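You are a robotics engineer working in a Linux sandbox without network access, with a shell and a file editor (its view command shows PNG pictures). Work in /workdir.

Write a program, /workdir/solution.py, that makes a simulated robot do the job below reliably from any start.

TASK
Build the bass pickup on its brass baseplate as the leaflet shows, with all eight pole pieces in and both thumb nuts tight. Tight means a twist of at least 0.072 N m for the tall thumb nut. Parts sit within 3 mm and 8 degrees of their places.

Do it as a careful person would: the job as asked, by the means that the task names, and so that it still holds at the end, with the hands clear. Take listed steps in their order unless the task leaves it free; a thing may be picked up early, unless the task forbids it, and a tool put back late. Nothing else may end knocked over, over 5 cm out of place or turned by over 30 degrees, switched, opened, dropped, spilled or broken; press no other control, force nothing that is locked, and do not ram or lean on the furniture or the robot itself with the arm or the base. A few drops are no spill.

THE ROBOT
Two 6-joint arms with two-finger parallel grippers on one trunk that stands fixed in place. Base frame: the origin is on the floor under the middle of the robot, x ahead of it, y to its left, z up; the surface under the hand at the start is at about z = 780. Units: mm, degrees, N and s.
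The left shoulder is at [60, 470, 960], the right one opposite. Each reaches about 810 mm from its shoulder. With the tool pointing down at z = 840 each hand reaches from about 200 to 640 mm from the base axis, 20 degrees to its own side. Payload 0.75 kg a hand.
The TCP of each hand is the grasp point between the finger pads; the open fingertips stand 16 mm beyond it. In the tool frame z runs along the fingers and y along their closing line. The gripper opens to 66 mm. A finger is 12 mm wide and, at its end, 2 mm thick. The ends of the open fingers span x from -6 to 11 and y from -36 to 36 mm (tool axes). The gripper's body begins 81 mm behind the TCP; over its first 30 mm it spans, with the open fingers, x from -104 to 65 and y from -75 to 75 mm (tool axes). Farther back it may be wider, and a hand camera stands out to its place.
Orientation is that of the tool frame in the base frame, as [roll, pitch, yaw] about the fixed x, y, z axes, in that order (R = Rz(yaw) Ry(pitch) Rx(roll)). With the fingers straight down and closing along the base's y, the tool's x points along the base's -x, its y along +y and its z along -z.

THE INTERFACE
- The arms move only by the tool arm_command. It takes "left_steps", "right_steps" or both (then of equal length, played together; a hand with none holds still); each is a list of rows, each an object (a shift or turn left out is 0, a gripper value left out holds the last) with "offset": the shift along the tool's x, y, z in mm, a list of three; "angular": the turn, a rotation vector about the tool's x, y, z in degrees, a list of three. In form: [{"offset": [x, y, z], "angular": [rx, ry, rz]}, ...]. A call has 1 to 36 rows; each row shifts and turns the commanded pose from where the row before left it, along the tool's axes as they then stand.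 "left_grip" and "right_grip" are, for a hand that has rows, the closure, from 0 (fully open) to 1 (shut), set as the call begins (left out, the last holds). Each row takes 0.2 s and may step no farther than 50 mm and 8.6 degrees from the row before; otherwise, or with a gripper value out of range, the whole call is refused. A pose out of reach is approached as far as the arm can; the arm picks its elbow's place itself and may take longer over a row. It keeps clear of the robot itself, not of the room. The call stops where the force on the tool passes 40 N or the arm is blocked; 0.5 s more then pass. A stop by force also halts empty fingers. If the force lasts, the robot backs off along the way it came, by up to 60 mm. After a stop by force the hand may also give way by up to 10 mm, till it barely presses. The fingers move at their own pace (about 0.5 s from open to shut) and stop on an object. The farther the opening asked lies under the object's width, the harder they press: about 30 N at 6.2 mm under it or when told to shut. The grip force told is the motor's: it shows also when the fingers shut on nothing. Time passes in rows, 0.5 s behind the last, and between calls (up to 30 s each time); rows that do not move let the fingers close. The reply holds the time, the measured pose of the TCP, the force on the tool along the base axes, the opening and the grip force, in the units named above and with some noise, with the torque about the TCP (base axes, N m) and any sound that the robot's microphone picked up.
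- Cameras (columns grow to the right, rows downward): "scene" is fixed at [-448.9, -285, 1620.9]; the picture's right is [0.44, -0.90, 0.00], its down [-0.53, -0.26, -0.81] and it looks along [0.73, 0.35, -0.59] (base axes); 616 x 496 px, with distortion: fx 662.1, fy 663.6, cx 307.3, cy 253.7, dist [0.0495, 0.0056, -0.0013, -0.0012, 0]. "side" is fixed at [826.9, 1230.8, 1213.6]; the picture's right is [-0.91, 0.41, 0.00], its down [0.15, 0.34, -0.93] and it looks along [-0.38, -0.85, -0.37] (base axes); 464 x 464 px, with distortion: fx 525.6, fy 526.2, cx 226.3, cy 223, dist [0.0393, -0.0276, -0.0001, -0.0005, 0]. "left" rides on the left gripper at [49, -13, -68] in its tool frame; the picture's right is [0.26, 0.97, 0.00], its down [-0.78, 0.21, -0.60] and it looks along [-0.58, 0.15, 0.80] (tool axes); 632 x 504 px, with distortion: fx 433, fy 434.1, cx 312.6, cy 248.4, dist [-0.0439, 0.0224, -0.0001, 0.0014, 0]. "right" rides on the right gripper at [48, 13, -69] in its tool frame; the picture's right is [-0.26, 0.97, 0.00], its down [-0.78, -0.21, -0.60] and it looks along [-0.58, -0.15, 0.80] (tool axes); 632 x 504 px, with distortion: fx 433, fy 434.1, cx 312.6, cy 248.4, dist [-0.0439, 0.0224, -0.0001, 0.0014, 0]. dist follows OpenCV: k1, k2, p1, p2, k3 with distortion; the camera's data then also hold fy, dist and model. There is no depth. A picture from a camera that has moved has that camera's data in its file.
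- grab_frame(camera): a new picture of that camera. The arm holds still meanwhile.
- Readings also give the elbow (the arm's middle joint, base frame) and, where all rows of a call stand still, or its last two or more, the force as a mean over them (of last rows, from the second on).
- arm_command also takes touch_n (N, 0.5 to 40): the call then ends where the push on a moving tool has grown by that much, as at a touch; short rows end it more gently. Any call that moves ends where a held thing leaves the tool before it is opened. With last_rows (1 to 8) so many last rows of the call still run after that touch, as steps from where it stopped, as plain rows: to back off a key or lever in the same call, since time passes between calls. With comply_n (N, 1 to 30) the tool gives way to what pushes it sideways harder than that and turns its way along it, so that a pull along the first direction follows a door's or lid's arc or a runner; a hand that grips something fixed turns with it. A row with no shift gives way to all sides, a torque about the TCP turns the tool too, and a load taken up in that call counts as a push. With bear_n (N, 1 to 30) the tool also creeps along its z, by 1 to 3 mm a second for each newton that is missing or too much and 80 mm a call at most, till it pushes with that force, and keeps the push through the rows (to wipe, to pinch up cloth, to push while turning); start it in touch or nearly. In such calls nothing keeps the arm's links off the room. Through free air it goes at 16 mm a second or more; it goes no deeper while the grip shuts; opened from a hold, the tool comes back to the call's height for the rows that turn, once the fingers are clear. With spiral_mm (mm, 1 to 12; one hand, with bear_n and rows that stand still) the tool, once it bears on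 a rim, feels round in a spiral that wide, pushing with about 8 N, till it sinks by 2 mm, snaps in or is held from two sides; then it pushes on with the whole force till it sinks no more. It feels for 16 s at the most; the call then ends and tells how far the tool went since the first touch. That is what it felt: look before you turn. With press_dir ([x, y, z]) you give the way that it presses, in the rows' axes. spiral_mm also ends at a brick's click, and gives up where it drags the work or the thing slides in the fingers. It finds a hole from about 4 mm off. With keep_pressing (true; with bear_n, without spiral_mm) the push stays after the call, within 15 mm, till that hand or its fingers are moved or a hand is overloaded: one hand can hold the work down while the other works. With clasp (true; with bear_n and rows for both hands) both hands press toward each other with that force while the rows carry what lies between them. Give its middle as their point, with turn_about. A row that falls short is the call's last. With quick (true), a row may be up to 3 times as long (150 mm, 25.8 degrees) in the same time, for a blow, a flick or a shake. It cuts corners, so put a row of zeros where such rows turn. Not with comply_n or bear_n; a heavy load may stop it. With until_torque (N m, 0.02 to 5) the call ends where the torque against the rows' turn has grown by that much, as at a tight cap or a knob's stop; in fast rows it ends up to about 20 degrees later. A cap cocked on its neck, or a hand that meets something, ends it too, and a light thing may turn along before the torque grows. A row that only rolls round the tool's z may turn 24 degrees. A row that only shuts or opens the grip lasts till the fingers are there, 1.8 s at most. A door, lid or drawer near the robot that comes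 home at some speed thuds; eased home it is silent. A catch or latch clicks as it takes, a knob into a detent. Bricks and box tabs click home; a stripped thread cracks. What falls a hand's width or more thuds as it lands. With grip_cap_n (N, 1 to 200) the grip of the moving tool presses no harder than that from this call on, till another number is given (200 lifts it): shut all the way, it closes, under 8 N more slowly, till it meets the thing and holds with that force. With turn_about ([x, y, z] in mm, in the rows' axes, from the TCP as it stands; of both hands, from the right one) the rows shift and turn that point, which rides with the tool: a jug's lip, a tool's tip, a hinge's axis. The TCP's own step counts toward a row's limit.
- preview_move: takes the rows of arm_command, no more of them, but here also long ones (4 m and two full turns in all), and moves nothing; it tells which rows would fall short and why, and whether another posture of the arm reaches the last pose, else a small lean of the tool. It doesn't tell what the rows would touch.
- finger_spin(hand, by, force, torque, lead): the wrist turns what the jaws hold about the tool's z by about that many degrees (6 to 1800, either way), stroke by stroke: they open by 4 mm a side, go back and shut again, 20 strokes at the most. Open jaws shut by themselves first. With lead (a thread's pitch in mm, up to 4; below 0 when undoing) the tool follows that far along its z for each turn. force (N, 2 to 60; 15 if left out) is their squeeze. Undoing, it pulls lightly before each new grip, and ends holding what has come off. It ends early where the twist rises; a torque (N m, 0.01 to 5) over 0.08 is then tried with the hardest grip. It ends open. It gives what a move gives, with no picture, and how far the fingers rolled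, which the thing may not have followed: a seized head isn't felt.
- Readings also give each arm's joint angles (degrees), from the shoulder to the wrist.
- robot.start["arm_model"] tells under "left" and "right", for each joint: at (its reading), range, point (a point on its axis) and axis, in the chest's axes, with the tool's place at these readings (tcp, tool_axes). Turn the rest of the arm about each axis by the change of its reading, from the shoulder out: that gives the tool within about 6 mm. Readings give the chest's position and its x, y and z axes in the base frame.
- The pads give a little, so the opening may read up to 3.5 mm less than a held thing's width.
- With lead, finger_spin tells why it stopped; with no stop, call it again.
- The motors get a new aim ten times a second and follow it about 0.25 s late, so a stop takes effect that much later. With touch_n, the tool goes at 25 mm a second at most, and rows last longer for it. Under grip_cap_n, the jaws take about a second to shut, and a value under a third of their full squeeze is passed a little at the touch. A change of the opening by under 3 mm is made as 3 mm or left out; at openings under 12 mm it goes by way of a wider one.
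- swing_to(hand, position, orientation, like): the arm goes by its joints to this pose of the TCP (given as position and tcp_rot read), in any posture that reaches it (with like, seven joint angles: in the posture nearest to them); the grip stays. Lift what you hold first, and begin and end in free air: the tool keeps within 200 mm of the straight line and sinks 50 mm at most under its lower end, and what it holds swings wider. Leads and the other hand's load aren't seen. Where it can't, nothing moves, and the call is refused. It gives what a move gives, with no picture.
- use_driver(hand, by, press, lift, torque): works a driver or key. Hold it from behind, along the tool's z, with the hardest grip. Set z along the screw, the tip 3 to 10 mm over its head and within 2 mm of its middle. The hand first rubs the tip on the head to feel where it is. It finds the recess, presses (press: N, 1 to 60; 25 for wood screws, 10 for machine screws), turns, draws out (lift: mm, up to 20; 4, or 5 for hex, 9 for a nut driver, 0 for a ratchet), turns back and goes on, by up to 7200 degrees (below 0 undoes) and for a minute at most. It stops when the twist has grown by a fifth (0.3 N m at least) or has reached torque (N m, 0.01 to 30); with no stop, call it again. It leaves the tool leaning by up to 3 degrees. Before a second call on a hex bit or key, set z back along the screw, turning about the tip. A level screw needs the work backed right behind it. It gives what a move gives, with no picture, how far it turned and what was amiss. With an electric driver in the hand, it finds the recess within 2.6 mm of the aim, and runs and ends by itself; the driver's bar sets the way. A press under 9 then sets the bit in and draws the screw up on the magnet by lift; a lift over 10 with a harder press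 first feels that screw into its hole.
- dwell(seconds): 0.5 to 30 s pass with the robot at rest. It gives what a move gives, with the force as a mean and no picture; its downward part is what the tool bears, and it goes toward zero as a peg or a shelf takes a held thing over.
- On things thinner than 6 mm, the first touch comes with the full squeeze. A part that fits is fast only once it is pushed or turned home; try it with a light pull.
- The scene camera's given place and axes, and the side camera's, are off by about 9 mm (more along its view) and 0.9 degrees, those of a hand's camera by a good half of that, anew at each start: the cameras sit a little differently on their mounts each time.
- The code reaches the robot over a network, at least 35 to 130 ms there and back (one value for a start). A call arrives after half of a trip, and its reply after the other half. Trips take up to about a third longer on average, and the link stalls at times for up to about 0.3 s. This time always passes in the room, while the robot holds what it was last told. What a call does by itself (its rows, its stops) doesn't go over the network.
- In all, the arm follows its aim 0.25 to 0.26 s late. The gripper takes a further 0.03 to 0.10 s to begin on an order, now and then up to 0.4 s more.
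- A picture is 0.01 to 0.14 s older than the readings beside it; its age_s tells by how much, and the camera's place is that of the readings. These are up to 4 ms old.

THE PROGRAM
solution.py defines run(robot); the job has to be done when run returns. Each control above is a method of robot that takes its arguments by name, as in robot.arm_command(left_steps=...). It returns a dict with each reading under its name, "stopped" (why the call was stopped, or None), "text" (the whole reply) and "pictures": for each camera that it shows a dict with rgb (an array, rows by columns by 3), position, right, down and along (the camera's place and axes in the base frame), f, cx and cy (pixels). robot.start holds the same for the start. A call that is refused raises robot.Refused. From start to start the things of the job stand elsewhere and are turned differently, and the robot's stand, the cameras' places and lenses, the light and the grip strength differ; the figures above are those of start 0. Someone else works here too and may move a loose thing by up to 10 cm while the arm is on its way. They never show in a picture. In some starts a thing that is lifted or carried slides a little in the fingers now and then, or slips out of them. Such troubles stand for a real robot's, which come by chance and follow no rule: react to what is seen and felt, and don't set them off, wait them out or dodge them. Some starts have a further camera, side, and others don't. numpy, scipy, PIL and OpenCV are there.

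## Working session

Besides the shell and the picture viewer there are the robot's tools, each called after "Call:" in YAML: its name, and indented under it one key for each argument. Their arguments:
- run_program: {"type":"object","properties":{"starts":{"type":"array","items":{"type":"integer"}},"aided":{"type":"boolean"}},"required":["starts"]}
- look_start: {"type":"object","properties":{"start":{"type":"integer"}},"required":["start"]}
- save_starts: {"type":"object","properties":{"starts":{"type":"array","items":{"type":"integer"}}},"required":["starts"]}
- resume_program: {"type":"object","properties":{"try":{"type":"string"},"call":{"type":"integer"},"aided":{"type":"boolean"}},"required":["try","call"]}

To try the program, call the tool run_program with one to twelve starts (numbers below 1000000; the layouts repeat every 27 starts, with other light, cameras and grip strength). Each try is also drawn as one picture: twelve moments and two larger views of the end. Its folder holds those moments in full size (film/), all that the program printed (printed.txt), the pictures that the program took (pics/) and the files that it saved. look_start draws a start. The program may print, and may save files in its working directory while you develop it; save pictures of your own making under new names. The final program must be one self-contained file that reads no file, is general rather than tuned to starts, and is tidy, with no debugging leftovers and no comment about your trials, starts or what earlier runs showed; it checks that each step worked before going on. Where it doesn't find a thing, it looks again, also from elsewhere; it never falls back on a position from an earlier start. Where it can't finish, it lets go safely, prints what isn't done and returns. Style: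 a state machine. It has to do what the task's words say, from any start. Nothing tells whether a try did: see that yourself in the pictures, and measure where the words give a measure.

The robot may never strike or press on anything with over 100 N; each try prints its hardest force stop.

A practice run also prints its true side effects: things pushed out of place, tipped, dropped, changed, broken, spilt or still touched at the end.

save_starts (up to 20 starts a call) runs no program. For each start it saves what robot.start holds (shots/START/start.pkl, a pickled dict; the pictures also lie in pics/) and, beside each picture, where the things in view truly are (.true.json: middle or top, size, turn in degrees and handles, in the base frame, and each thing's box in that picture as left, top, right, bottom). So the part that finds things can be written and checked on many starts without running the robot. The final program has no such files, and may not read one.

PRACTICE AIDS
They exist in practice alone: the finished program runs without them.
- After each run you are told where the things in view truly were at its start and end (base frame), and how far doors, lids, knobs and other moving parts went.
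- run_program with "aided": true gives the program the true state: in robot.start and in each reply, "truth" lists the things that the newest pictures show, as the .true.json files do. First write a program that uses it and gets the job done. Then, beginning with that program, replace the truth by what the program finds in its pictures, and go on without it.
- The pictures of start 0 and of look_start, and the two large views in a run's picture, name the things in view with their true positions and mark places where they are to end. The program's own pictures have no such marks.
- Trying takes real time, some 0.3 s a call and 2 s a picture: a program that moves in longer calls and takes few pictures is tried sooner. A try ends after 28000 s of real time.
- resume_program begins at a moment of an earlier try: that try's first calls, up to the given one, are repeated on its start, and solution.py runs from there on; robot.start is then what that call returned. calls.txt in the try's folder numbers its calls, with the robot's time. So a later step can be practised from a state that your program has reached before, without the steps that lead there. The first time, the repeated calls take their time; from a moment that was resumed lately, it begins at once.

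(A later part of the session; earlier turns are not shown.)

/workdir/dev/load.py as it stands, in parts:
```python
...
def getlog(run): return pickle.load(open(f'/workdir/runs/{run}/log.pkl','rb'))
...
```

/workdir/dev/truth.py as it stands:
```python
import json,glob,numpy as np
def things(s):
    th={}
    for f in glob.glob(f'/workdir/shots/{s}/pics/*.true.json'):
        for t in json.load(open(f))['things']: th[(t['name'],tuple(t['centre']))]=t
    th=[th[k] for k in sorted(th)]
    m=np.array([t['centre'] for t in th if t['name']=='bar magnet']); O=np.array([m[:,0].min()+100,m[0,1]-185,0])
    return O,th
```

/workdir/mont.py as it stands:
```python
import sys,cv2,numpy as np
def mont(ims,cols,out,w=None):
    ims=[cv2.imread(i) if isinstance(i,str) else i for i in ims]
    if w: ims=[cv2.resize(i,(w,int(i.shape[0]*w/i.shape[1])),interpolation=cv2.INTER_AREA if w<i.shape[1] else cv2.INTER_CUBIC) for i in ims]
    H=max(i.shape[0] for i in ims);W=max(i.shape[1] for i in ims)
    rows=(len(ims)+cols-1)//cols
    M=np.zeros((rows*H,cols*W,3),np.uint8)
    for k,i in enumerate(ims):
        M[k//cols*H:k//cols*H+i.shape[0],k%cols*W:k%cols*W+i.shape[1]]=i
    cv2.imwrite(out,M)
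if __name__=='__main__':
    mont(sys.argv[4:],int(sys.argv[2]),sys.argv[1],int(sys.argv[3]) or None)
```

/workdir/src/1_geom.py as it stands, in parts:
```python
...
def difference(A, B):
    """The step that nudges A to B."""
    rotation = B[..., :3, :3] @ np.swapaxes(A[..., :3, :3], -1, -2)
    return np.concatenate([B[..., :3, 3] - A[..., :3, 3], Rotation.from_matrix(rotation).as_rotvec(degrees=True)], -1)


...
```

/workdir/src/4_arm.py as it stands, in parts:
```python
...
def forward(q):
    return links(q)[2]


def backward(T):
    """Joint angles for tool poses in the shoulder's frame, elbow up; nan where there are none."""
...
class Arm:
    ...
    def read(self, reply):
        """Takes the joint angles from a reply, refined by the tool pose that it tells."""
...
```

```bash
cd /workdir; grep -n -A200 '== choose' runs/009_start5/log.txt | cut -c1-170 | head -150
```

```text
30:[30] 62s == choose
31-[30] 62s plan 1 4.8
32-[30] 62s == approach magnet left seat 0 lean 0/0 open 24.0/24.0 drop 0.0
33-[31] 83s   move pace 40.0 miss [-1.   -0.51 -0.53 -0.26 -0.03 -0.02]
34-[32] 87s   move pace 40.0 miss [ 2.75 -0.87  1.67 -0.05 -0.02  0.24]
35-[33] 87s view left ok=True share=0.97 trim=[-0.09  0.1  -0.04 -0.03 -0.    0.07]
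36-[33] 87s seen magnet [-100.25  185.08  801.99] [ 0.21 -0.06 -0.02 -0.    0.01  0.08] 0.87/103
37-[33] 87s == take
38-[34] 88s   move pace 12.0 miss [-0.39  0.55 -0.13  0.06  0.04  0.  ]
39-[35] 90s settle [ 0.29 -0.58 -1.01  0.08 -0.05  0.06]
40-[36] 92s settle [-1.34  0.06  0.16  0.11  0.01 -0.02]
41-[37] 94s settle [1.13 0.33 0.47 0.12 0.   0.09]
42-[38] 96s settle [-0.25  0.75 -0.01  0.11 -0.02  0.09]
43-[39] 98s settle [-0.23 -0.44  0.24  0.11 -0.02  0.09]
44-[40] 99s take [ 0.61 -1.07 -0.26  0.21 -0.14  0.12] F[ 1.  -2.3  4.5] gap 24.2 g 0.0
45-[41] 99s view left ok=True share=0.94 trim=[-0.07  0.02 -0.22  0.02  0.02 -0.01]
46-[42] 100s shut [ 0.9  -1.18  0.46  0.07 -0.02  0.19] F[ 1.9 -1.8  7.2] gap 10.9 g 32.9
47-[43] 100s view left ok=True share=1.00 trim=[-0.06 -0.05 -0.07 -0.01  0.02 -0.01]
48-[45] 102s view left ok=True share=0.98 trim=[ 0.07  0.07 -0.13  0.01 -0.    0.01]
49-[45] 102s held magnet [-0.    0.3  -0.03  0.38 -3.97  0.37] 0.95/39 F[-0.6  0.3 -5.3] gap 10.9 g 33.1
50-[45] 102s == carry
51-[46] 105s   move pace 30 miss [ 2.03 -1.92  1.71  0.03  0.11 -0.03]
52-[47] 105s view left ok=True share=1.00 trim=[-0.09  0.    0.11 -0.    0.    0.  ]
53-[47] 105s held magnet [-0.01 -0.11  0.29 -0.13  2.08  0.08] 0.92/39 F[-6.9  7.9  0.3] gap 10.9 g 33.5
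54-[47] 105s == put
55-[48] 107s   move pace 12.0 miss [ 1.42 -0.03  1.34 -0.24 -0.08  0.25]
56-[49] 109s settle [-1.29 -1.04 -1.85 -0.07 -0.    0.24]
57-[50] 111s settle [ 0.76 -1.03 -0.06 -0.11 -0.04  0.24]
58-[51] 113s settle [-0.69  0.84  1.66 -0.02  0.03  0.25]
59-[52] 114s settle [ 0.45  1.95 -0.93 -0.02  0.05  0.24]
60-[53] 116s settle [ 0.11 -1.17  0.76 -0.08 -0.    0.21]
61-[54] 116s view left ok=True share=1.00 trim=[-0.14 -0.   -0.01  0.    0.02 -0.01]
62-[54] 116s held magnet [-0.01  0.    0.19  0.21 -2.18  0.13] 1.00/39 F[ 0.1 -0.5  2.8] gap 10.9 g 33.6
63-[56] 119s settle [ 0.02  1.   -1.25  0.22 -0.04 -0.24]
64-[57] 121s settle [ 0.54 -0.67 -0.12  0.16 -0.09 -0.21]
65-[58] 123s settle [ 0.47 -0.39  1.27  0.03 -0.19 -0.26]
66-[59] 125s settle [-0.49  0.76  0.9   0.05 -0.16 -0.27]
67-[60] 127s settle [-0.86  0.67 -1.23  0.2  -0.03 -0.23]
68-[61] 127s view left ok=True share=1.00 trim=[ 0.   -0.    0.05 -0.   -0.01  0.  ]
69-[61] 127s held magnet [-0.02  0.02  0.28 -0.11  1.12 -0.06] 0.92/39 F[ 1.7 -1.   2.8] gap 10.9 g 32.6
70-[62] 128s down 13.0 [ -0.61   0.04 -14.09   0.16  -0.01  -0.2 ] F[ 1.3 -2.6  3.1] gap 10.9 g 33.2
71-[63] 129s down 8.0 [-1.2   0.52 -7.81  0.23  0.04 -0.16] F[ 1.7 -2.2  4.1] gap 10.9 g 32.8
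72-[64] 131s down 3.0 [-1.13  0.6  -4.87  0.31  0.09 -0.13] F[ 1.7 -2.1  5.9] gap 10.9 g 33.1
73-[65] 132s down 0.0 [-1.75  0.94 -2.7   0.44  0.15 -0.08] F[-0.3  0.3 10.3] gap 10.9 g 32.6
74-[66] 132s view left ok=True share=1.00 trim=[-0.09 -0.   -0.    0.    0.01 -0.  ]
75-[66] 132s == release
76-[68] 135s == inspect
77-[69] 135s view left ok=True share=1.00 trim=[-0.05  0.03  0.15  0.01 -0.01 -0.01]
78-[69] 135s seen magnet [-11.5   0.  798.5] [ 0.17 -0.87  0.02 -0.   -0.    1.62] 0.80/102
79:[69] 135s == choose
80-[69] 135s plan 1 4.4
81-[69] 135s == approach magnet left seat 1 lean 0/0 open 24.0/19.0 drop 0.0
82-[70] 138s   move pace 40.0 miss [-1.21 -1.81 -0.71 -0.16  0.12  0.18]
83-[71] 138s view left ok=True share=0.98 trim=[-0.06  0.12  0.25 -0.01 -0.01 -0.03]
84-[71] 138s seen magnet [-55.19 184.97 802.02] [ 0.27  0.27 -0.04 -0.   -0.   -0.12] 0.63/95
85-[71] 138s == take
86-[72] 140s   move pace 12.0 miss [-0.08  0.19 -0.4  -0.04  0.02  0.2 ]
87-[73] 142s settle [-0.41  1.57 -0.61  0.07  0.03  0.25]
88-[74] 143s settle [0.38 1.02 1.65 0.11 0.09 0.41]
89-[75] 145s settle [ 0.03 -1.47 -1.71  0.07  0.02  0.38]
90-[76] 147s settle [0.23 0.37 1.15 0.07 0.02 0.39]
91-[77] 149s settle [0.83 0.53 0.35 0.1  0.11 0.39]
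92-[78] 151s take [ 0.59 -0.5  -0.67  0.15 -0.07  0.58] F[ 0.7 -0.6  4.1] gap 23.8 g 0.1
93-[79] 151s view left ok=True share=0.92 trim=[-0.1   0.09  0.21 -0.03  0.01  0.05]
94-[80] 152s shut [ 0.51 -0.59 -0.53  0.09  0.04  0.09] F[ 1.8 -1.1  9.7] gap 10.9 g 32.8
95-[81] 152s view left ok=True share=0.95 trim=[-0.07 -0.03  0.19 -0.01  0.01  0.  ]
96-[83] 154s view left ok=True share=0.89 trim=[ 0.12  0.08  0.07  0.02 -0.01  0.  ]
97-[83] 154s held magnet [ 0.01  0.25 -0.12 -0.09 -3.    0.04] 0.90/40 F[ 0.3  0.7 -6.7] gap 10.9 g 33.0
98-[83] 154s == carry
99-[84] 156s   move pace 30 miss [ 1.91  0.01  3.09 -0.22 -0.17  0.05]
100-[85] 156s view left ok=True share=1.00 trim=[ 0.16  0.    0.11 -0.   -0.03  0.01]
101-[85] 156s held magnet [-0.   -0.1  -0.01 -0.22  3.87 -0.05] 0.85/39 F[-7.   8.2 -0.5] gap 10.9 g 32.9
102-[85] 156s == put
103-[86] 158s   move pace 12.0 miss [-0.8  -1.3   0.68 -0.08 -0.15  0.15]
104-[87] 160s settle [ -2.     1.91 -12.04   0.88   0.75   0.26]
105-[89] 163s settle [ 0.35  1.76 -1.84  0.5   0.35 -0.18]
106-[91] 166s settle [ 0.41  0.32 -0.55 -0.01 -0.04 -0.1 ]
107-[92] 166s view left ok=True share=1.00 trim=[ 0.08  0.    0.06  0.    0.   -0.  ]
108-[92] 166s held magnet [-0.02  0.12  0.43  0.44 -3.65  0.11] 0.95/40 F[ 1.6 -2.1  3.3] gap 10.9 g 33.3
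109-[94] 168s settle [-1.18  0.96 -0.63 -0.15  0.31 -0.19]
110-[95] 170s settle [-0.2  -1.87  0.61 -0.19  0.26 -0.24]
111-[96] 172s settle [-0.64  0.32 -0.5  -0.14  0.32 -0.18]
112-[97] 174s settle [ 1.51  0.83  0.8  -0.21  0.23 -0.17]
113-[98] 176s settle [ 0.13 -0.42  0.65 -0.22  0.21 -0.19]
114-[99] 176s view left ok=True share=0.97 trim=[ 0.13  0.   -0.01  0.   -0.01 -0.  ]
115-[99] 176s held magnet [-0.01 -0.01  0.1  -0.2  -1.07  0.27] 1.00/40 F[ 1.2 -2.2  2.6] gap 10.9 g 33.2
116-[100] 177s down 13.0 [  0.07  -0.99 -13.66  -0.19   0.26  -0.13] F[ 1.  -1.1  2.2] gap 10.9 g 33.2
117-[101] 179s down 8.0 [-0.23 -0.7  -8.58 -0.23  0.21 -0.11] F[ 0.6 -1.1  2.8] gap 10.9 g 33.4
118-[102] 180s down 3.0 [-0.6  -0.47 -3.06 -0.16  0.26 -0.08] F[ 1.6 -1.5  4.2] gap 10.9 g 33.3
119-[103] 181s down 0.0 [-1.   -0.41 -0.67  0.06  0.42  0.08] F[ 3.4 -3.2  5.1] gap 10.9 g 33.4
120-[104] 181s view left ok=True share=1.00 trim=[-0.05  0.    0.06  0.    0.01 -0.  ]
121-[104] 181s == release
122-[106] 184s == inspect
123-[107] 184s view left ok=True share=1.00 trim=[-0.04 -0.    0.08  0.    0.   -0.02]
124-[107] 184s seen magnet [ 11.5   0.  798.5] [ 0.37  0.67 -0.03 -0.    0.    0.13] 0.75/97
125:[107] 184s == choose
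126-[107] 184s plan 1 4.6
127-[107] 184s == approach coil left seat 0 lean 16/16 open 34.0/34.0 drop 0.0
128-[108] 189s   move pace 40.0 miss [ 0.41 -2.73 -0.79 -0.11  0.23 -0.1 ]
129-[109] 189s view left ok=True share=1.00 trim=[ 0.14  0.01  0.1   0.01 -0.02 -0.02]
130-[109] 189s seen coil [ 72.94 159.06 799.08] [ 0.43  0.11  0.05  0.03 -0.04 -0.05] 0.97/154
131-[109] 189s == take
132-[110] 191s   move pace 12.0 miss [ 0.32 -1.71  0.24 -0.06 -0.09  0.02]
133-[111] 193s settle [-1.27  2.47 -1.59  0.19  0.29  0.17]
134-[112] 194s settle [-1.71  1.3  -1.37  0.39  0.53  0.12]
135-[113] 196s settle [-0.55  0.38 -0.5   0.39  0.51  0.22]
136-[114] 198s settle [-0.38 -1.72  0.32  0.37  0.44  0.11]
137-[115] 200s settle [1.83 0.52 0.2  0.24 0.29 0.13]
138-[116] 202s take [ 0.96 -0.48  0.44  0.33  0.32  0.22] F[-1.  -0.5  3.4] gap 33.9 g 0.0
139-[117] 202s view left ok=False share=-1.00 trim=[ 0.  0.  0. -0. -0.  0.]
140-[118] 203s shut [ 1.32 -0.75  1.45  0.22  0.22  0.27] F[-5.5  3.2  1.9] gap 21.1 g 32.6
141-[119] 203s view left ok=False share=-1.00 trim=[ 0.  0.  0. -0. -0.  0.]
142-[121] 204s view left ok=True share=1.00 trim=[ 0.1  -0.02  0.03 -0.   -0.01 -0.01]
143-[121] 204s held coil [-0.16  0.23 -0.13  0.18 -0.86 -0.03] 0.84/88 F[ 0.2  0.1 -5.5] gap 21.1 g 33.1
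144-[121] 204s == carry
145-[122] 209s   move pace 30 miss [ 0.94 -0.28  0.1   0.14 -0.07  0.1 ]
146-[123] 209s view left ok=True share=0.96 trim=[ 0.04 -0.    0.04 -0.   -0.01  0.  ]
147-[123] 209s held coil [-0.05 -0.01  0.05 -0.8  -0.09  0.31] 0.77/88 F[1.5 0.3 2. ] gap 21.1 g 32.9
148-[123] 209s == put
149-[124] 211s   move pace 12.0 miss [ 1.85 -2.25  1.22 -0.22 -0.1   0.09]
150-[125] 213s settle [ 0.07  1.4  -0.03 -0.34 -0.12  0.12]
151-[126] 215s settle [-1.68  0.24 -1.02 -0.3  -0.09  0.08]
152-[127] 217s settle [ 0.26 -0.06  0.23  0.04  0.04  0.06]
153-[128] 217s view left ok=True share=1.00 trim=[ 0.09  0.01  0.11  0.    0.   -0.01]
154-[128] 217s held coil [ 0.29 -0.07 -0.39 -0.64  0.57  0.03] 0.81/88 F[ 1.4 -1.7  2.6] gap 21.1 g 33.3
155-[130] 220s settle [ 0.81 -0.85  0.17 -0.25 -0.26 -0.06]
156-[131] 222s settle [-0.24 -0.38 -0.51 -0.21 -0.16  0.08]
157-[132] 223s settle [-0.08  0.5   0.49 -0.17 -0.12  0.09]
158-[133] 225s settle [ 0.25 -0.7  -0.46 -0.18 -0.14  0.1 ]
159-[134] 227s settle [ 0.92 -0.4   2.21 -0.34 -0.29  0.02]
160-[135] 227s view left ok=True share=1.00 trim=[ 0.1  -0.02  0.1  -0.01 -0.01 -0.  ]
161-[135] 227s held coil [ 0.05  0.02 -0.04 -0.12  0.13  0.01] 0.83/88 F[-0.2  0.   2.3] gap 21.1 g 32.9
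162-[136] 229s down 6.0 [ 0.2   0.15 -6.76 -0.21 -0.14  0.02] F[-1.2 -1.1  3.6] gap 21.1 g 33.3
163-[137] 230s down 0.0 [ 0.02  0.36 -1.65 -0.16 -0.13  0.13] F[ 1.7 -1.7  3.3] gap 21.1 g 32.8
164-[138] 230s view left ok=True share=1.00 trim=[-0.03  0.03  0.04  0.   -0.    0.  ]
165-[138] 230s == release
166-[140] 233s == inspect
167-[141] 233s view left ok=True share=0.99 trim=[ 0.11  0.17  0.08  0.04 -0.06  0.  ]
168-[141] 233s seen coil [-11.5   0.  808.5] [-0.22 -0.64  0.18 -0.06 -0.01 -0.02] 0.88/186
169:[141] 233s == choose
170-[141] 233s plan 1 5.9
171-[141] 233s == approach coil left seat 1 lean 16/16 open 34.0/34.0 drop 4.5
172-[142] 238s   move pace 40.0 miss [ 0.01 -1.82  0.46  0.16 -0.12 -0.11]
173-[143] 238s view left ok=True share=1.00 trim=[ 0.05  0.07  0.08  0.03 -0.01 -0.01]
174-[143] 238s seen coil [ 68.87 232.18 799.01] [ 0.54  0.1   0.07  0.02 -0.04 -0.07] 0.97/157
175-[143] 238s == take
176-[144] 239s   move pace 12.0 miss [ 1.34 -2.69  1.57 -0.08 -0.48  0.09]
177-[145] 241s settle [-1.02  0.8  -0.2  -0.12 -0.21  0.03]
178-[146] 243s settle [-2.9   1.05 -4.15  0.09  0.4   0.16]
179-[147] 245s settle [-0.45  0.62  1.63  0.13  0.33  0.07]
```

```bash
cd /workdir; cat > dev/g1.py <<'EOF'
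exec(open('dev/load.py').read())
run=sys.argv[1]; a,b=map(int,sys.argv[2:4])
prev=None
for e in getlog(run):
    if e[0]=='sent' and a<=e[1]<=b:
        _,c,h,aim,q,tool,gap,F=e
        qa=backward(aim)
        print(c,'daim',(aim[:3,3]-prev[:3,3]) if prev is not None else '','q',q.round(1),'q-cmd',q-qa,'pos',forward(q)[:3,3]-aim[:3,3],'F',np.array(F))
        prev=aim
EOF
python dev/g1.py 009_start5 34 66; python dev/g1.py 009_start5 110 137; sed -n 30,66p runs/009_start5/calls.txt | tr '\n' ';'
```

```text
34 daim  q [-34.1   1.1 135.7  -3.4  43.4  54.9] q-cmd [-0.23  0.22 -0.09  0.11  0.15 -0.17] pos [-0.77 -0.49 -0.74] F [ 1.4 -0.7  4.5]
35 daim [-0.41  0.55 -8.12] q [-34.    2.1 136.3  -3.5  41.8  55.2] q-cmd [-0.11  0.   -0.08  0.14  0.42 -0.09] pos [-0.89  0.26  0.27] F [ 0.4 -1.   3.5]
36 daim [ 0.29 -0.58 -1.01] q [-33.9   2.5 136.1  -3.5  41.6  55.2] q-cmd [ 0.03  0.16 -0.26  0.16  0.37 -0.05] pos [0.47 0.25 0.11] F [ 1.2 -0.7  4.1]
37 daim [-1.34  0.05  0.16] q [-34.2   2.3 136.5  -3.5  41.4  55. ] q-cmd [-0.15  0.13 -0.08  0.14  0.23 -0.11] pos [-0.68 -0.06 -0.35] F [ 1.6 -1.   4.5]
38 daim [1.13 0.34 0.46] q [-34.1   2.4 136.1  -3.5  41.6  55.1] q-cmd [-0.25  0.24 -0.23  0.13  0.29 -0.19] pos [-0.42 -0.84 -0.33] F [ 0.6 -2.   3.7]
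39 daim [-0.26  0.75 -0.02] q [-33.9   2.4 136.3  -3.5  41.5  55.3] q-cmd [-0.15  0.27 -0.2   0.13  0.22 -0.1 ] pos [-0.17 -0.4  -0.57] F [ 1.1 -1.7  3.9]
40 daim [ -0.02  -0.03 -15.77] q [-33.8   5.  137.2  -3.8  38.   55.7] q-cmd [-0.01  0.09 -0.05  0.14  0.29 -0.07] pos [-0.64  0.65 -0.3 ] F [ 1.  -2.3  4.5]
42 daim [0. 0. 0.] q [-33.9   5.  137.4  -3.5  37.8  55.3] q-cmd [-0.15  0.09  0.09  0.42  0.08 -0.45] pos [-0.93  0.86 -0.72] F [ 1.9 -1.8  7.2]
44 daim [ 0.05  0.06 45.  ] q [-34.   -1.5 135.4  -3.1  47.6  54.5] q-cmd [-0.22  1.13  0.86  0.12 -0.3  -0.26] pos [-6.23  3.37 -8.51] F [-0.6  0.3 -5.3]
46 daim [  88.78 -188.2     1.57] q [-48.   29.3  87.8  -0.2  65.7  39.4] q-cmd [ 0.14 -0.04  1.71 -0.04 -0.94  0.01] pos [-3.66  5.56 -7.61] F [-6.9  7.9  0.3]
48 daim [  0.99   4.22 -22.77] q [-47.4  30.7  89.6  -1.6  61.4  40.7] q-cmd [-0.38  0.45  0.12  0.27  0.17 -0.16] pos [-3.18  0.19 -4.14] F [ 2.6 -2.2  1.7]
49 daim [ 1.42 -0.1  -6.68] q [-47.1  31.2  89.7  -1.7  60.5  41.1] q-cmd [-0.14  0.18  0.19  0.24  0.17  0.04] pos [-1.82  1.32 -2.28] F [-0.4 -1.7  3.1]
50 daim [-1.28 -1.05 -1.84] q [-47.3  31.2  90.1  -1.7  60.2  40.9] q-cmd [-0.13  0.    0.49  0.24  0.11  0.04] pos [-2.57  2.37 -2.22] F [ 1.4 -2.9  2.6]
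51 daim [ 0.77 -1.03 -0.06] q [-47.3  31.7  89.6  -1.7  60.1  40.9] q-cmd [-0.13  0.27  0.38  0.24 -0.15  0.05] pos [-1.87  1.58 -3.87] F [ 1.1 -2.   3.4]
52 daim [-0.7   0.84  1.66] q [-47.5  31.4  89.5  -1.7  60.5  40.7] q-cmd [-0.33  0.36  0.01  0.23  0.12 -0.15] pos [-2.35 -0.37 -2.94] F [ 0.1 -1.1  4.1]
53 daim [ 0.43  1.95 -0.93] q [-47.2  31.3  90.1  -1.7  60.   40.9] q-cmd [-0.25  0.33  0.24  0.25 -0.02 -0.13] pos [-2.42  0.77 -3.71] F [ 0.1 -0.5  2.8]
55 daim [-0.04 -0.67  7.91] q [-47.6  31.4  89.   -0.3  62.8  39.2] q-cmd [ 0.05  0.25  1.11 -0.1  -0.46  0.14] pos [-3.73  4.24 -6.96] F [-6.4  7.  -0.3]
56 daim [ 0.26 -1.06 -6.96] q [-48.   32.2  88.   -0.2  62.6  38.9] q-cmd [-0.23  0.29  0.08 -0.06  0.17 -0.08] pos [-2.72 -0.11 -2.67] F [ 0.5 -1.8  3.8]
57 daim [ 0.01  1.   -1.25] q [-47.9  32.1  88.5  -0.2  62.3  39. ] q-cmd [-0.23  0.19  0.25 -0.05  0.18 -0.07] pos [-3.24  0.54 -2.55] F [ 1.1 -1.8  3.2]
58 daim [ 0.54 -0.67 -0.12] q [-47.9  32.4  88.2  -0.2  62.4  38.9] q-cmd [-0.25  0.32  0.29 -0.04  0.17 -0.13] pos [-3.68  0.87 -3.82] F [-0.9  0.4  2.8]
59 daim [ 0.47 -0.38  1.27] q [-47.9  32.6  87.8  -0.2  62.6  38.9] q-cmd [-0.27  0.53  0.11 -0.05  0.11 -0.15] pos [-3.19  0.12 -4.73] F [-0.6  1.1  3. ]
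60 daim [-0.49  0.76  0.9 ] q [-47.9  32.3  87.9  -0.2  62.6  39. ] q-cmd [-0.24  0.46 -0.04 -0.04  0.13 -0.09] pos [-2.37 -0.49 -3.49] F [ 1.7 -1.   2.8]
62 daim [-0.01 -0.01 -5.01] q [-47.9  32.6  88.3  -0.1  62.   39. ] q-cmd [-0.25  0.28  0.1   0.01  0.2  -0.1 ] pos [-2.77  0.16 -2.71] F [ 1.3 -2.6  3.1]
63 daim [-0.01 -0.01 -5.79] q [-47.9  33.3  88.4  -0.1  61.1  39. ] q-cmd [-0.23  0.41 -0.02  0.03  0.11 -0.1 ] pos [-2.12 -0.24 -3.2 ] F [ 1.7 -2.2  4.1]
64 daim [-0.01 -0.01 -4.5 ] q [-47.9  33.5  88.6  -0.1  60.5  39. ] q-cmd [-0.23  0.19  0.02  0.03  0.19 -0.1 ] pos [-2.17 -0.26 -1.62] F [ 1.7 -2.1  5.9]
65 daim [-0.01 -0.01 -4.57] q [-47.8  33.8  88.7  -0.1  60.1  39.1] q-cmd [-0.19 -0.03 -0.11  0.01  0.4  -0.02] pos [-1.53 -0.53  0.79] F [-0.3  0.3 10.3]
110 daim  q [-30.2  20.9 108.1  16.3  44.6 -72. ] q-cmd [-0.01  0.2   0.82 -0.26  0.17  0.38] pos [-5.95  2.77 -5.46] F [-5.7  3.5  2. ]
111 daim [ 2.31 -0.7  -7.45] q [-30.3  22.  107.6  16.7  43.5 -72.5] q-cmd [-0.2   0.13  0.6  -0.16  0.02  0.2 ] pos [-4.68  0.59 -3.85] F [-1.1  1.9  3.2]
112 daim [-1.29  2.45 -1.59] q [-30.1  21.9 108.   16.8  43.  -72.5] q-cmd [-0.21  0.14  0.29 -0.19  0.02  0.13] pos [-2.98 -0.59 -2.48] F [ 1.3 -0.5  4.4]
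113 daim [-1.72  1.28 -1.37] q [-30.1  21.8 108.4  16.9  42.7 -72.5] q-cmd [-0.21  0.18  0.1  -0.25  0.17  0.29] pos [-2.41 -0.93 -1.97] F [ 1.8 -1.   4. ]
114 daim [-0.55  0.37 -0.5 ] q [-29.8  21.7 108.6  16.9  42.5 -72.4] q-cmd [ 0.03  0.18  0.17 -0.29  0.13  0.45] pos [-2.01  0.78 -2.28] F [ 1.2 -0.9  3.6]
115 daim [-0.37 -1.72  0.33] q [-30.3  21.7 108.6  16.9  42.8 -72.8] q-cmd [-0.18  0.11  0.32 -0.28  0.3   0.28] pos [-3.84  0.21 -2.49] F [-1.1  0.4  3.6]
116 daim [  3.97   2.09 -15.7 ] q [-29.5  24.  108.6  17.6  40.4 -73.1] q-cmd [ 0.04  0.08  0.35 -0.23  0.15  0.44] pos [-2.87  1.51 -2.33] F [-1.  -0.5  3.4]
118 daim [0. 0. 0.] q [-29.5  24.1 108.6  17.7  40.4 -73.1] q-cmd [ 0.03  0.21  0.34 -0.13  0.16  0.43] pos [-3.03  1.77 -3.2 ] F [-5.5  3.2  1.9]
120 daim [ 0.06  0.08 45.  ] q [-29.5  20.2 107.4  15.8  46.7 -70.7] q-cmd [ 0.03  1.56  1.16  0.16 -0.53 -0.22] pos [ -7.36   4.44 -16.75] F [ 0.2  0.1 -5.5]
122 daim [ -84.02 -160.74   12.69] q [-41.3  21.  100.7 -18.7  49.3  57.2] q-cmd [ 0.22  0.18  0.26 -0.23 -0.22  0.12] pos [ 0.22  1.55 -2.53] F [1.5 0.3 2. ]
124 daim [  3.9    1.11 -26.62] q [-41.1  24.1 101.8 -19.9  46.2  58.8] q-cmd [-0.18  0.12  0.59  0.35  0.08 -0.07] pos [-3.92  2.51 -4.07] F [-2.4  1.1  1.7]
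125 daim [ 1.9  -2.34 -6.77] q [-41.3  25.5 101.  -19.9  45.7  58.7] q-cmd [-0.36  0.3   0.24  0.59  0.28 -0.45] pos [-3.91  1.14 -4.06] F [ 0.8 -0.2  2.4]
126 daim [ 0.05  1.4  -0.03] q [-41.   25.4 100.9 -19.9  45.9  58.9] q-cmd [-0.23  0.37 -0.12  0.63  0.52 -0.44] pos [-2.23  0.91 -3.03] F [ 0.9 -1.2  2.7]
127 daim [-1.69  0.22 -1.02] q [-41.1  25.2 101.7 -20.4  45.   59.3] q-cmd [-0.16  0.22  0.29  0.25  0.01 -0.05] pos [-2.44  1.16 -3.27] F [ 1.4 -1.7  2.6]
129 daim [0.26 0.22 7.97] q [-40.7  25.2 101.7 -21.2  46.3  60.1] q-cmd [-0.17  0.94  0.78  0.12 -0.26  0.23] pos [ -5.27   3.46 -11.21] F [-0.1 -1.  -2.9]
130 daim [ 0.22 -0.54 -8.14] q [-40.7  25.4 101.4 -21.4  45.8  60.2] q-cmd [-0.15  0.22  0.25  0.37  0.32 -0.24] pos [-3.08  1.76 -3.27] F [ 0.4 -0.8  2.9]
131 daim [ 0.82 -0.84  0.17] q [-40.7  25.5 101.2 -21.4  45.9  60.3] q-cmd [-0.1   0.1   0.33  0.35  0.29 -0.02] pos [-2.89  2.16 -2.76] F [ 0.4 -1.2  2.4]
132 daim [-0.23 -0.38 -0.51] q [-40.8  25.6 101.1 -21.4  45.7  60.3] q-cmd [-0.14  0.2   0.29  0.33  0.19 -0.01] pos [-2.8   1.7  -3.26] F [ 2.3 -0.9  2.9]
133 daim [-0.09  0.5   0.49] q [-40.7  25.4 101.4 -21.4  45.8  60.4] q-cmd [-0.09  0.05  0.43  0.31  0.22  0.06] pos [-3.06  2.37 -2.8 ] F [ 1.2 -1.4  3.5]
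134 daim [ 0.26 -0.7  -0.46] q [-40.8  25.7 101.3 -21.4  45.6  60.2] q-cmd [-0.15  0.26  0.55  0.33  0.08 -0.06] pos [-3.92  2.7  -5.01] F [-0.2  0.   2.3]
136 daim [-0.   -0.   -1.83] q [-40.8  25.9 101.3 -21.5  45.3  60.4] q-cmd [-0.14  0.22  0.48  0.33  0.03 -0.04] pos [-3.23  2.29 -4.24] F [-1.2 -1.1  3.6]
137 daim [-0.01 -0.01 -6.78] q [-40.8  26.5 101.5 -21.8  44.6  60.9] q-cmd [-0.12  0.07  0.36  0.39  0.25 -0.07] pos [-2.95  2.15 -2.59] F [ 1.7 -1.7  3.3]
30 61.8 s grab_frame;31 82.8 s arm_command;32 86.7 s arm_command;33 86.8 s grab_frame;34 88.5 s arm_command;35 90.4 s arm_command;36 92.3 s arm_command;37 94.1 s arm_command;38 96.0 s arm_command;39 97.8 s arm_command;40 99.3 s arm_command;41 99.5 s grab_frame;42 100.5 s arm_command;43 100.7 s grab_frame;44 102.4 s arm_command;45 102.5 s grab_frame;46 105.2 s arm_command;47 105.4 s grab_frame;48 107.1 s arm_command;49 109.0 s arm_command;50 110.8 s arm_command;51 112.6 s arm_command;52 114.5 s arm_command;53 116.4 s arm_command;54 116.5 s grab_frame;55 117.4 s arm_command;56 119.2 s arm_command;57 121.1 s arm_command;58 123.0 s arm_command;59 124.8 s arm_command;60 126.7 s arm_command;61 126.8 s grab_frame;62 128.2 s arm_command;63 129.4 s arm_command;64 130.7 s arm_command;65 131.9 s arm_command;66 132.0 s grab_frame;
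```

```bash
cd /workdir; cat > dev/g2.py <<'EOF'
exec(open('dev/load.py').read())
import re
import matplotlib; matplotlib.use('Agg'); import matplotlib.pyplot as plt
EOF
python -c "import matplotlib; print(matplotlib.__version__)"; cat > dev/g2.py <<'EOF'
exec(open('dev/load.py').read())
import re
G=[]
for run in ('009_start5','009_start11','009_start12'):
    st={int(m.group(1)) for m in re.finditer(r'\[(\d+)\] \d+s settle',open(f'runs/{run}/log.txt').read())}
    S={e[1]:e for e in getlog(run) if e[0]=='sent'}
    g=[]
    for c in sorted(st):
        if g and c!=g[-1][1]+1:
            if len(g)>=3: G.append(g)
            g=[]
        g.append(S[c])
A,R,O,GI=[],[],[],[]
for i,g in enumerate(G):
    a=np.array([e[3][:3,3]+[60,470*(1 if e[2]=='left' else -1),960] for e in g]); d=np.array([difference(e[3],forward(e[4])) for e in g])
    if np.abs(d-d.mean(0))[:,:3].max()>2.5: continue
    A.append(a); R.append(d-d.mean(0)); GI+= [i]*len(a)
A,R,GI=np.vstack(A),np.vstack(R),np.array(GI); print(len(A),'sd',R.std(0))
for k in range(3):
    best=[]
    for p in np.arange(0.5,6,0.0005):
        z=np.exp(2j*np.pi*A[:,k]/p); best.append((abs((z*R[:,k]).sum())/np.sqrt((R[:,k]**2).sum()*len(A)),p))
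    print(k,[(round(a,2),round(b,4)) for a,b in sorted(best)[::-1][:5]])
# lag-1 relation with the step
D=np.diff(A,axis=0); same=np.diff(GI)==0
print('corr resid vs own step',[np.corrcoef(D[same,k],R[1:][same,k])[0,1].round(2) for k in range(3)])
print('corr resid vs prev resid',[np.corrcoef(R[:-1][same,k],R[1:][same,k])[0,1].round(2) for k in range(3)])
EOF
python dev/g2.py; cat > dev/g3.py <<'EOF'
exec(open('dev/load.py').read())
run=sorted(glob.glob('runs/008*'))[0][5:]; print(run)
p0=None
for e in getlog(run):
    if e[0]=='x':
        _,c,tag,cmd,q,pos,rot,t=e
        print(c,tag,'cmd',(cmd-[-50,22,80,0,78,40]),'q',(q-[-50,22,80,0,78,40]),'d',difference(forward(cmd),forward(q)))
EOF
python dev/g3.py | head -90
```

```text
147 sd [0.53 0.56 0.79 0.07 0.07 0.06]
0 [(np.float64(0.21), np.float64(1.993)), (np.float64(0.21), np.float64(1.9925)), (np.float64(0.21), np.float64(1.9935)), (np.float64(0.21), np.float64(1.992)), (np.float64(0.21), np.float64(1.994))]
1 [(np.float64(0.19), np.float64(2.0125)), (np.float64(0.19), np.float64(2.013)), (np.float64(0.19), np.float64(2.0135)), (np.float64(0.19), np.float64(2.012)), (np.float64(0.19), np.float64(2.014))]
2 [(np.float64(0.17), np.float64(0.8955)), (np.float64(0.17), np.float64(0.895)), (np.float64(0.17), np.float64(0.896)), (np.float64(0.17), np.float64(0.8945)), (np.float64(0.17), np.float64(0.8965))]
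corr resid vs own step [np.float64(-0.09), np.float64(-0.31), np.float64(-0.11)]
corr resid vs prev resid [np.float64(-0.16), np.float64(-0.01), np.float64(-0.17)]
008_start19
5 sync cmd [0. 0. 0. 0. 0. 0.] q [0.   0.62 0.25 0.07 0.26 0.09] d [-1.16  1.82 -6.25  0.91  0.67 -0.1 ]
6 j6 cmd [0.  0.  0.  0.  0.  0.1] q [0.02 0.62 0.31 0.08 0.09 0.1 ] d [-0.86  1.66 -6.53  0.83  0.59  0.  ]
7 j6 cmd [0.  0.  0.  0.  0.  0.2] q [0.02 0.63 0.31 0.08 0.08 0.1 ] d [-0.86  1.66 -6.61  0.84  0.59  0.1 ]
8 j6 cmd [0.  0.  0.  0.  0.  0.3] q [0.01 0.64 0.32 0.08 0.08 0.09] d [-0.94  1.65 -6.78  0.85  0.61  0.2 ]
9 j6 cmd [0.  0.  0.  0.  0.  0.4] q [0.02 0.64 0.33 0.07 0.07 0.36] d [-0.89  1.75 -6.86  0.85  0.62  0.05]
10 j6 cmd [0.  0.  0.  0.  0.  0.5] q [0.02 0.64 0.33 0.07 0.07 0.46] d [-0.89  1.75 -6.86  0.85  0.62  0.05]
11 j6 cmd [0.  0.  0.  0.  0.  0.6] q [0.02 0.65 0.34 0.07 0.07 0.46] d [-0.89  1.75 -6.94  0.86  0.62  0.15]
12 j6 cmd [0.  0.  0.  0.  0.  0.7] q [0.02 0.63 0.39 0.04 0.07 0.46] d [-1.16  1.83 -7.01  0.86  0.67  0.25]
13 j6 cmd [0.  0.  0.  0.  0.  0.8] q [0.02 0.63 0.39 0.04 0.07 0.46] d [-1.16  1.83 -7.01  0.86  0.67  0.35]
14 j6 cmd [0.  0.  0.  0.  0.  0.9] q [0.01 0.66 0.38 0.06 0.08 0.8 ] d [-1.13  1.83 -7.18  0.89  0.67  0.1 ]
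15 j6 cmd [0. 0. 0. 0. 0. 1.] q [0.01 0.66 0.38 0.06 0.07 0.8 ] d [-1.13  1.83 -7.26  0.89  0.67  0.2 ]
16 j6 cmd [0.  0.  0.  0.  0.  1.1] q [0.01 0.67 0.38 0.08 0.09 0.79] d [-1.16  1.89 -7.31  0.93  0.67  0.3 ]
17 j6 cmd [0.  0.  0.  0.  0.  1.2] q [0.02 0.68 0.38 0.07 0.09 1.15] d [-1.12  1.91 -7.39  0.93  0.68  0.05]
18 j6 cmd [0.  0.  0.  0.  0.  1.3] q [0.02 0.68 0.38 0.07 0.09 1.15] d [-1.12  1.91 -7.39  0.93  0.68  0.15]
19 j6 cmd [0.  0.  0.  0.  0.  1.4] q [0.02 0.68 0.41 0.07 0.03 1.15] d [-1.09  1.87 -7.53  0.9   0.66  0.25]
20 j6 cmd [0.  0.  0.  0.  0.  1.5] q [0.01 0.68 0.42 0.07 0.03 1.15] d [-1.16  1.86 -7.61  0.91  0.67  0.34]
21 j6 cmd [0.  0.  0.  0.  0.  1.6] q [0.   0.68 0.43 0.09 0.03 1.49] d [-1.18  1.9  -7.61  0.93  0.67  0.09]
22 j6 cmd [0.  0.  0.  0.  0.  1.7] q [0.01 0.68 0.42 0.09 0.03 1.49] d [-1.1   1.91 -7.61  0.92  0.66  0.2 ]
23 j6 cmd [0.  0.  0.  0.  0.  1.8] q [ 0.01  0.67  0.47  0.09 -0.    1.49] d [-1.17  1.99 -7.73  0.92  0.66  0.3 ]
24 j6 cmd [0.  0.  0.  0.  0.  1.9] q [ 0.01  0.67  0.47  0.09 -0.    1.89] d [-1.17  1.99 -7.73  0.92  0.66 -0.  ]
25 j6 cmd [0. 0. 0. 0. 0. 2.] q [ 0.01  0.67  0.47  0.09 -0.    1.89] d [-1.17  1.99 -7.73  0.93  0.66  0.1 ]
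26 j6 cmd [0.  0.  0.  0.  0.  2.1] q [ 0.01  0.67  0.47  0.09 -0.    1.89] d [-1.17  1.99 -7.73  0.93  0.66  0.2 ]
27 j6 cmd [0.  0.  0.  0.  0.  2.2] q [0.   0.69 0.41 0.09 0.03 1.89] d [-1.11  1.84 -7.61  0.92  0.65  0.29]
28 j5 cmd [0.  0.  0.  0.  0.1 2.2] q [0.   0.69 0.41 0.09 0.03 1.89] d [-0.89  1.58 -7.61  0.84  0.59  0.29]
29 j5 cmd [0.  0.  0.  0.  0.2 2.2] q [0.   0.69 0.41 0.09 0.03 1.89] d [-0.66  1.31 -7.61  0.77  0.53  0.29]
30 j5 cmd [0.  0.  0.  0.  0.3 2.2] q [ 0.01  0.67  0.49  0.09 -0.01  1.89] d [-0.56  1.25 -7.89  0.72  0.48  0.3 ]
31 j5 cmd [0.  0.  0.  0.  0.4 2.2] q [ 0.01  0.67  0.51  0.09 -0.    1.89] d [-0.4   1.04 -7.98  0.65  0.43  0.3 ]
32 j5 cmd [0.  0.  0.  0.  0.5 2.2] q [0.03 0.7  0.5  0.06 0.59 2.4 ] d [-1.44  2.4  -8.15  1.03  0.79 -0.19]
33 j5 cmd [0.  0.  0.  0.  0.6 2.2] q [0.02 0.71 0.5  0.06 0.58 2.4 ] d [-1.23  2.06 -8.15  0.94  0.72 -0.19]
34 j5 cmd [0.  0.  0.  0.  0.7 2.2] q [0.02 0.71 0.5  0.06 0.58 2.4 ] d [-1.01  1.79 -8.16  0.87  0.66 -0.19]
35 j5 cmd [0.  0.  0.  0.  0.8 2.2] q [0.03 0.71 0.51 0.06 0.58 2.4 ] d [-0.77  1.6  -8.24  0.8   0.6  -0.19]
36 j5 cmd [0.  0.  0.  0.  0.9 2.2] q [0.02 0.71 0.6  0.06 0.48 2.4 ] d [-0.65  1.35 -8.67  0.71  0.53 -0.19]
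37 j5 cmd [0.  0.  0.  0.  1.  2.2] q [-0.01  0.69  0.62  0.04  0.49  2.39] d [-0.73  0.97 -8.67  0.64  0.49 -0.21]
38 j5 cmd [0.  0.  0.  0.  1.1 2.2] q [ 0.03  0.71  0.48 -0.01  1.29  2.4 ] d [-1.76  2.45 -8.    1.04  0.89 -0.17]
39 j5 cmd [0.  0.  0.  0.  1.2 2.2] q [ 0.03  0.71  0.45 -0.01  1.34  2.5 ] d [-1.57  2.23 -7.87  0.99  0.85 -0.27]
40 j5 cmd [0.  0.  0.  0.  1.3 2.2] q [ 0.04  0.71  0.45 -0.02  1.34  2.46] d [-1.32  1.98 -7.88  0.9   0.8  -0.22]
41 j5 cmd [0.  0.  0.  0.  1.4 2.2] q [ 0.04  0.73  0.41 -0.02  1.37  2.46] d [-1.02  1.64 -7.85  0.83  0.74 -0.22]
42 j5 cmd [0.  0.  0.  0.  1.5 2.2] q [ 0.05  0.7   0.46 -0.02  1.35  2.47] d [-0.86  1.52 -7.9   0.76  0.67 -0.21]
43 j5 cmd [0.  0.  0.  0.  1.6 2.2] q [ 0.05  0.71  0.46 -0.02  1.34  2.47] d [-0.63  1.25 -7.99  0.68  0.61 -0.21]
44 j5 cmd [0.  0.  0.  0.  1.7 2.2] q [ 0.05  0.72  0.47 -0.02  1.34  2.47] d [-0.4   1.06 -8.08  0.62  0.55 -0.21]
45 j5 cmd [0.  0.  0.  0.  1.8 2.2] q [0.02 0.66 0.49 0.1  1.61 2.49] d [-0.71  1.64 -7.72  0.79  0.56 -0.29]
46 j5 cmd [0.  0.  0.  0.  1.9 2.2] q [0.02 0.67 0.48 0.1  1.67 2.49] d [-0.59  1.48 -7.68  0.75  0.52 -0.29]
47 j5 cmd [0.  0.  0.  0.  2.  2.2] q [0.02 0.67 0.48 0.1  1.67 2.49] d [-0.36  1.21 -7.69  0.68  0.46 -0.29]
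48 j5 cmd [0.  0.  0.  0.  2.1 2.2] q [0.02 0.67 0.48 0.13 1.69 2.48] d [-0.15  1.07 -7.74  0.64  0.39 -0.29]
49 j5 cmd [0.  0.  0.  0.  2.2 2.2] q [0.03 0.69 0.5  0.09 2.29 2.48] d [-1.33  2.47 -7.91  1.03  0.77 -0.27]
50 j4 cmd [0.  0.  0.  0.1 2.2 2.2] q [0.03 0.7  0.49 0.08 2.29 2.48] d [-1.61  2.18 -7.91  0.96  0.84 -0.25]
51 j4 cmd [0.  0.  0.  0.2 2.2 2.2] q [0.04 0.69 0.48 0.09 2.29 2.49] d [-1.8   1.97 -7.83  0.89  0.91 -0.22]
52 j4 cmd [0.  0.  0.  0.3 2.2 2.2] q [0.05 0.71 0.44 0.07 2.29 2.6 ] d [-1.89  1.63 -7.76  0.79  0.99 -0.29]
53 j4 cmd [0.  0.  0.  0.4 2.2 2.2] q [0.08 0.71 0.43 0.05 2.3  2.61] d [-2.01  1.48 -7.68  0.71  1.07 -0.25]
54 j4 cmd [0.  0.  0.  0.5 2.2 2.2] q [0.07 0.73 0.4  0.37 2.26 2.58] d [-1.3   1.75 -7.73  0.82  0.88 -0.28]
55 j4 cmd [0.  0.  0.  0.6 2.2 2.2] q [0.07 0.73 0.4  0.37 2.26 2.58] d [-1.56  1.53 -7.74  0.76  0.95 -0.25]
56 j4 cmd [0.  0.  0.  0.7 2.2 2.2] q [0.08 0.72 0.42 0.37 2.2  2.58] d [-1.71  1.28 -7.8   0.66  1.   -0.23]
57 j4 cmd [0.  0.  0.  0.8 2.2 2.2] q [0.08 0.72 0.42 0.37 2.2  2.58] d [-1.98  1.06 -7.8   0.6   1.07 -0.21]
58 j4 cmd [0.  0.  0.  0.9 2.2 2.2] q [0.09 0.73 0.41 0.38 2.2  2.58] d [-2.17  0.85 -7.81  0.53  1.14 -0.18]
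59 j4 cmd [0.  0.  0.  1.  2.2 2.2] q [0.08 0.71 0.42 0.68 2.22 2.6 ] d [-1.72  1.31 -7.65  0.66  0.99 -0.25]
60 j4 cmd [0.  0.  0.  1.1 2.2 2.2] q [0.08 0.7  0.42 0.71 2.2  2.6 ] d [-1.85  1.14 -7.62  0.6   1.03 -0.23]
61 j4 cmd [0.  0.  0.  1.2 2.2 2.2] q [0.08 0.7  0.42 0.71 2.2  2.6 ] d [-2.12  0.92 -7.63  0.54  1.1  -0.21]
62 j4 cmd [0.  0.  0.  1.3 2.2 2.2] q [0.12 0.71 0.39 1.18 2.37 2.58] d [-1.18  2.27 -7.52  0.89  0.92 -0.22]
63 j4 cmd [0.  0.  0.  1.4 2.2 2.2] q [0.11 0.73 0.38 1.26 2.39 2.56] d [-1.36  2.15 -7.57  0.89  0.95 -0.22]
64 j4 cmd [0.  0.  0.  1.5 2.2 2.2] q [0.1  0.7  0.38 1.26 2.35 2.56] d [-1.55  1.84 -7.42  0.79  0.99 -0.2 ]
65 j4 cmd [0.  0.  0.  1.6 2.2 2.2] q [0.11 0.73 0.32 1.26 2.37 2.56] d [-1.68  1.48 -7.31  0.72  1.06 -0.18]
66 j4 cmd [0.  0.  0.  1.7 2.2 2.2] q [0.11 0.73 0.31 1.26 2.37 2.57] d [-1.87  1.27 -7.32  0.65  1.13 -0.15]
67 j4 cmd [0.  0.  0.  1.8 2.2 2.2] q [0.12 0.73 0.32 1.6  2.29 2.59] d [-1.06  1.63 -7.35  0.74  0.9  -0.22]
68 j4 cmd [0.  0.  0.  1.9 2.2 2.2] q [0.12 0.73 0.31 1.6  2.29 2.59] d [-1.25  1.42 -7.36  0.68  0.97 -0.2 ]
69 j4 cmd [0.  0.  0.  2.  2.2 2.2] q [0.13 0.76 0.28 1.6  2.29 2.59] d [-1.4   1.16 -7.46  0.62  1.05 -0.17]
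70 j4 cmd [0.  0.  0.  2.1 2.2 2.2] q [0.13 0.76 0.28 1.6  2.29 2.59] d [-1.66  0.94 -7.48  0.56  1.13 -0.15]
71 j4 cmd [0.  0.  0.  2.2 2.2 2.2] q [0.13 0.76 0.28 2.11 2.27 2.6 ] d [-0.52  1.8  -7.45  0.8   0.81 -0.24]
72 swing cmd [0.  0.  0.  2.1 2.1 2.1] q [0.14 0.77 0.28 2.1  2.28 2.1 ] d [-0.5   2.29 -7.43  0.94  0.79  0.14]
73 swing cmd [0. 0. 0. 2. 2. 2.] q [0.13 0.77 0.28 2.1  2.27 2.1 ] d [-0.47  2.71 -7.41  1.07  0.78  0.02]
74 swing cmd [0.  0.  0.  1.9 1.9 1.9] q [0.11 0.76 0.4  2.07 1.8  2.09] d [ 0.05  2.17 -8.01  0.91  0.57 -0.12]
75 swing cmd [0.  0.  0.  1.8 1.8 1.8] q [0.08 0.77 0.41 2.05 1.8  2.08] d [-0.15  2.49 -8.07  1.05  0.58 -0.25]
76 swing cmd [0.  0.  0.  1.7 1.7 1.7] q [0.08 0.77 0.41 2.05 1.8  2.08] d [-0.11  2.97 -8.05  1.19  0.57 -0.37]
77 swing cmd [0.  0.  0.  1.6 1.6 1.6] q [0.04 0.78 0.42 1.97 1.59 1.57] d [-0.1   2.59 -8.2   1.14  0.48 -0.01]
78 swing cmd [0.  0.  0.  1.5 1.5 1.5] q [0.03 0.77 0.43 1.97 1.6  1.56] d [-0.13  3.06 -8.18  1.28  0.48 -0.13]
79 swing cmd [0.  0.  0.  1.4 1.4 1.4] q [0.03 0.79 0.39 1.46 1.59 1.56] d [-1.31  2.29 -8.2   1.09  0.84 -0.14]
80 swing cmd [0.  0.  0.  1.3 1.3 1.3] q [0.02 0.8  0.38 1.47 1.59 1.6 ] d [-1.3   2.68 -8.18  1.23  0.82 -0.31]
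81 swing cmd [0.  0.  0.  1.2 1.2 1.2] q [0.01 0.78 0.43 1.37 1.4  1.26] d [-1.3   2.57 -8.33  1.19  0.78 -0.08]
82 swing cmd [0.  0.  0.  1.1 1.1 1.1] q [0.02 0.79 0.42 1.37 1.4  1.26] d [-1.19  3.07 -8.32  1.32  0.77 -0.2 ]
83 swing cmd [0. 0. 0. 1. 1. 1.] q [0.   0.79 0.41 1.38 1.39 1.1 ] d [-1.19  3.46 -8.31  1.46  0.75 -0.17]
84 swing cmd [0.  0.  0.  0.9 0.9 0.9] q [0.01 0.79 0.42 1.27 1.31 0.67] d [-1.22  3.56 -8.32  1.48  0.75  0.17]
85 swing cmd [0.  0.  0.  0.8 0.8 0.8] q [0.02 0.81 0.4  1.28 1.29 0.67] d [-1.04  4.   -8.39  1.61  0.74  0.05]Traceback (most recent call last):
  File "<string>", line 1, in <module>
    import matplotlib; print(matplotlib.__version__)
    ^^^^^^^^^^^^^^^^^
ModuleNotFoundError: No module named 'matplotlib'
```

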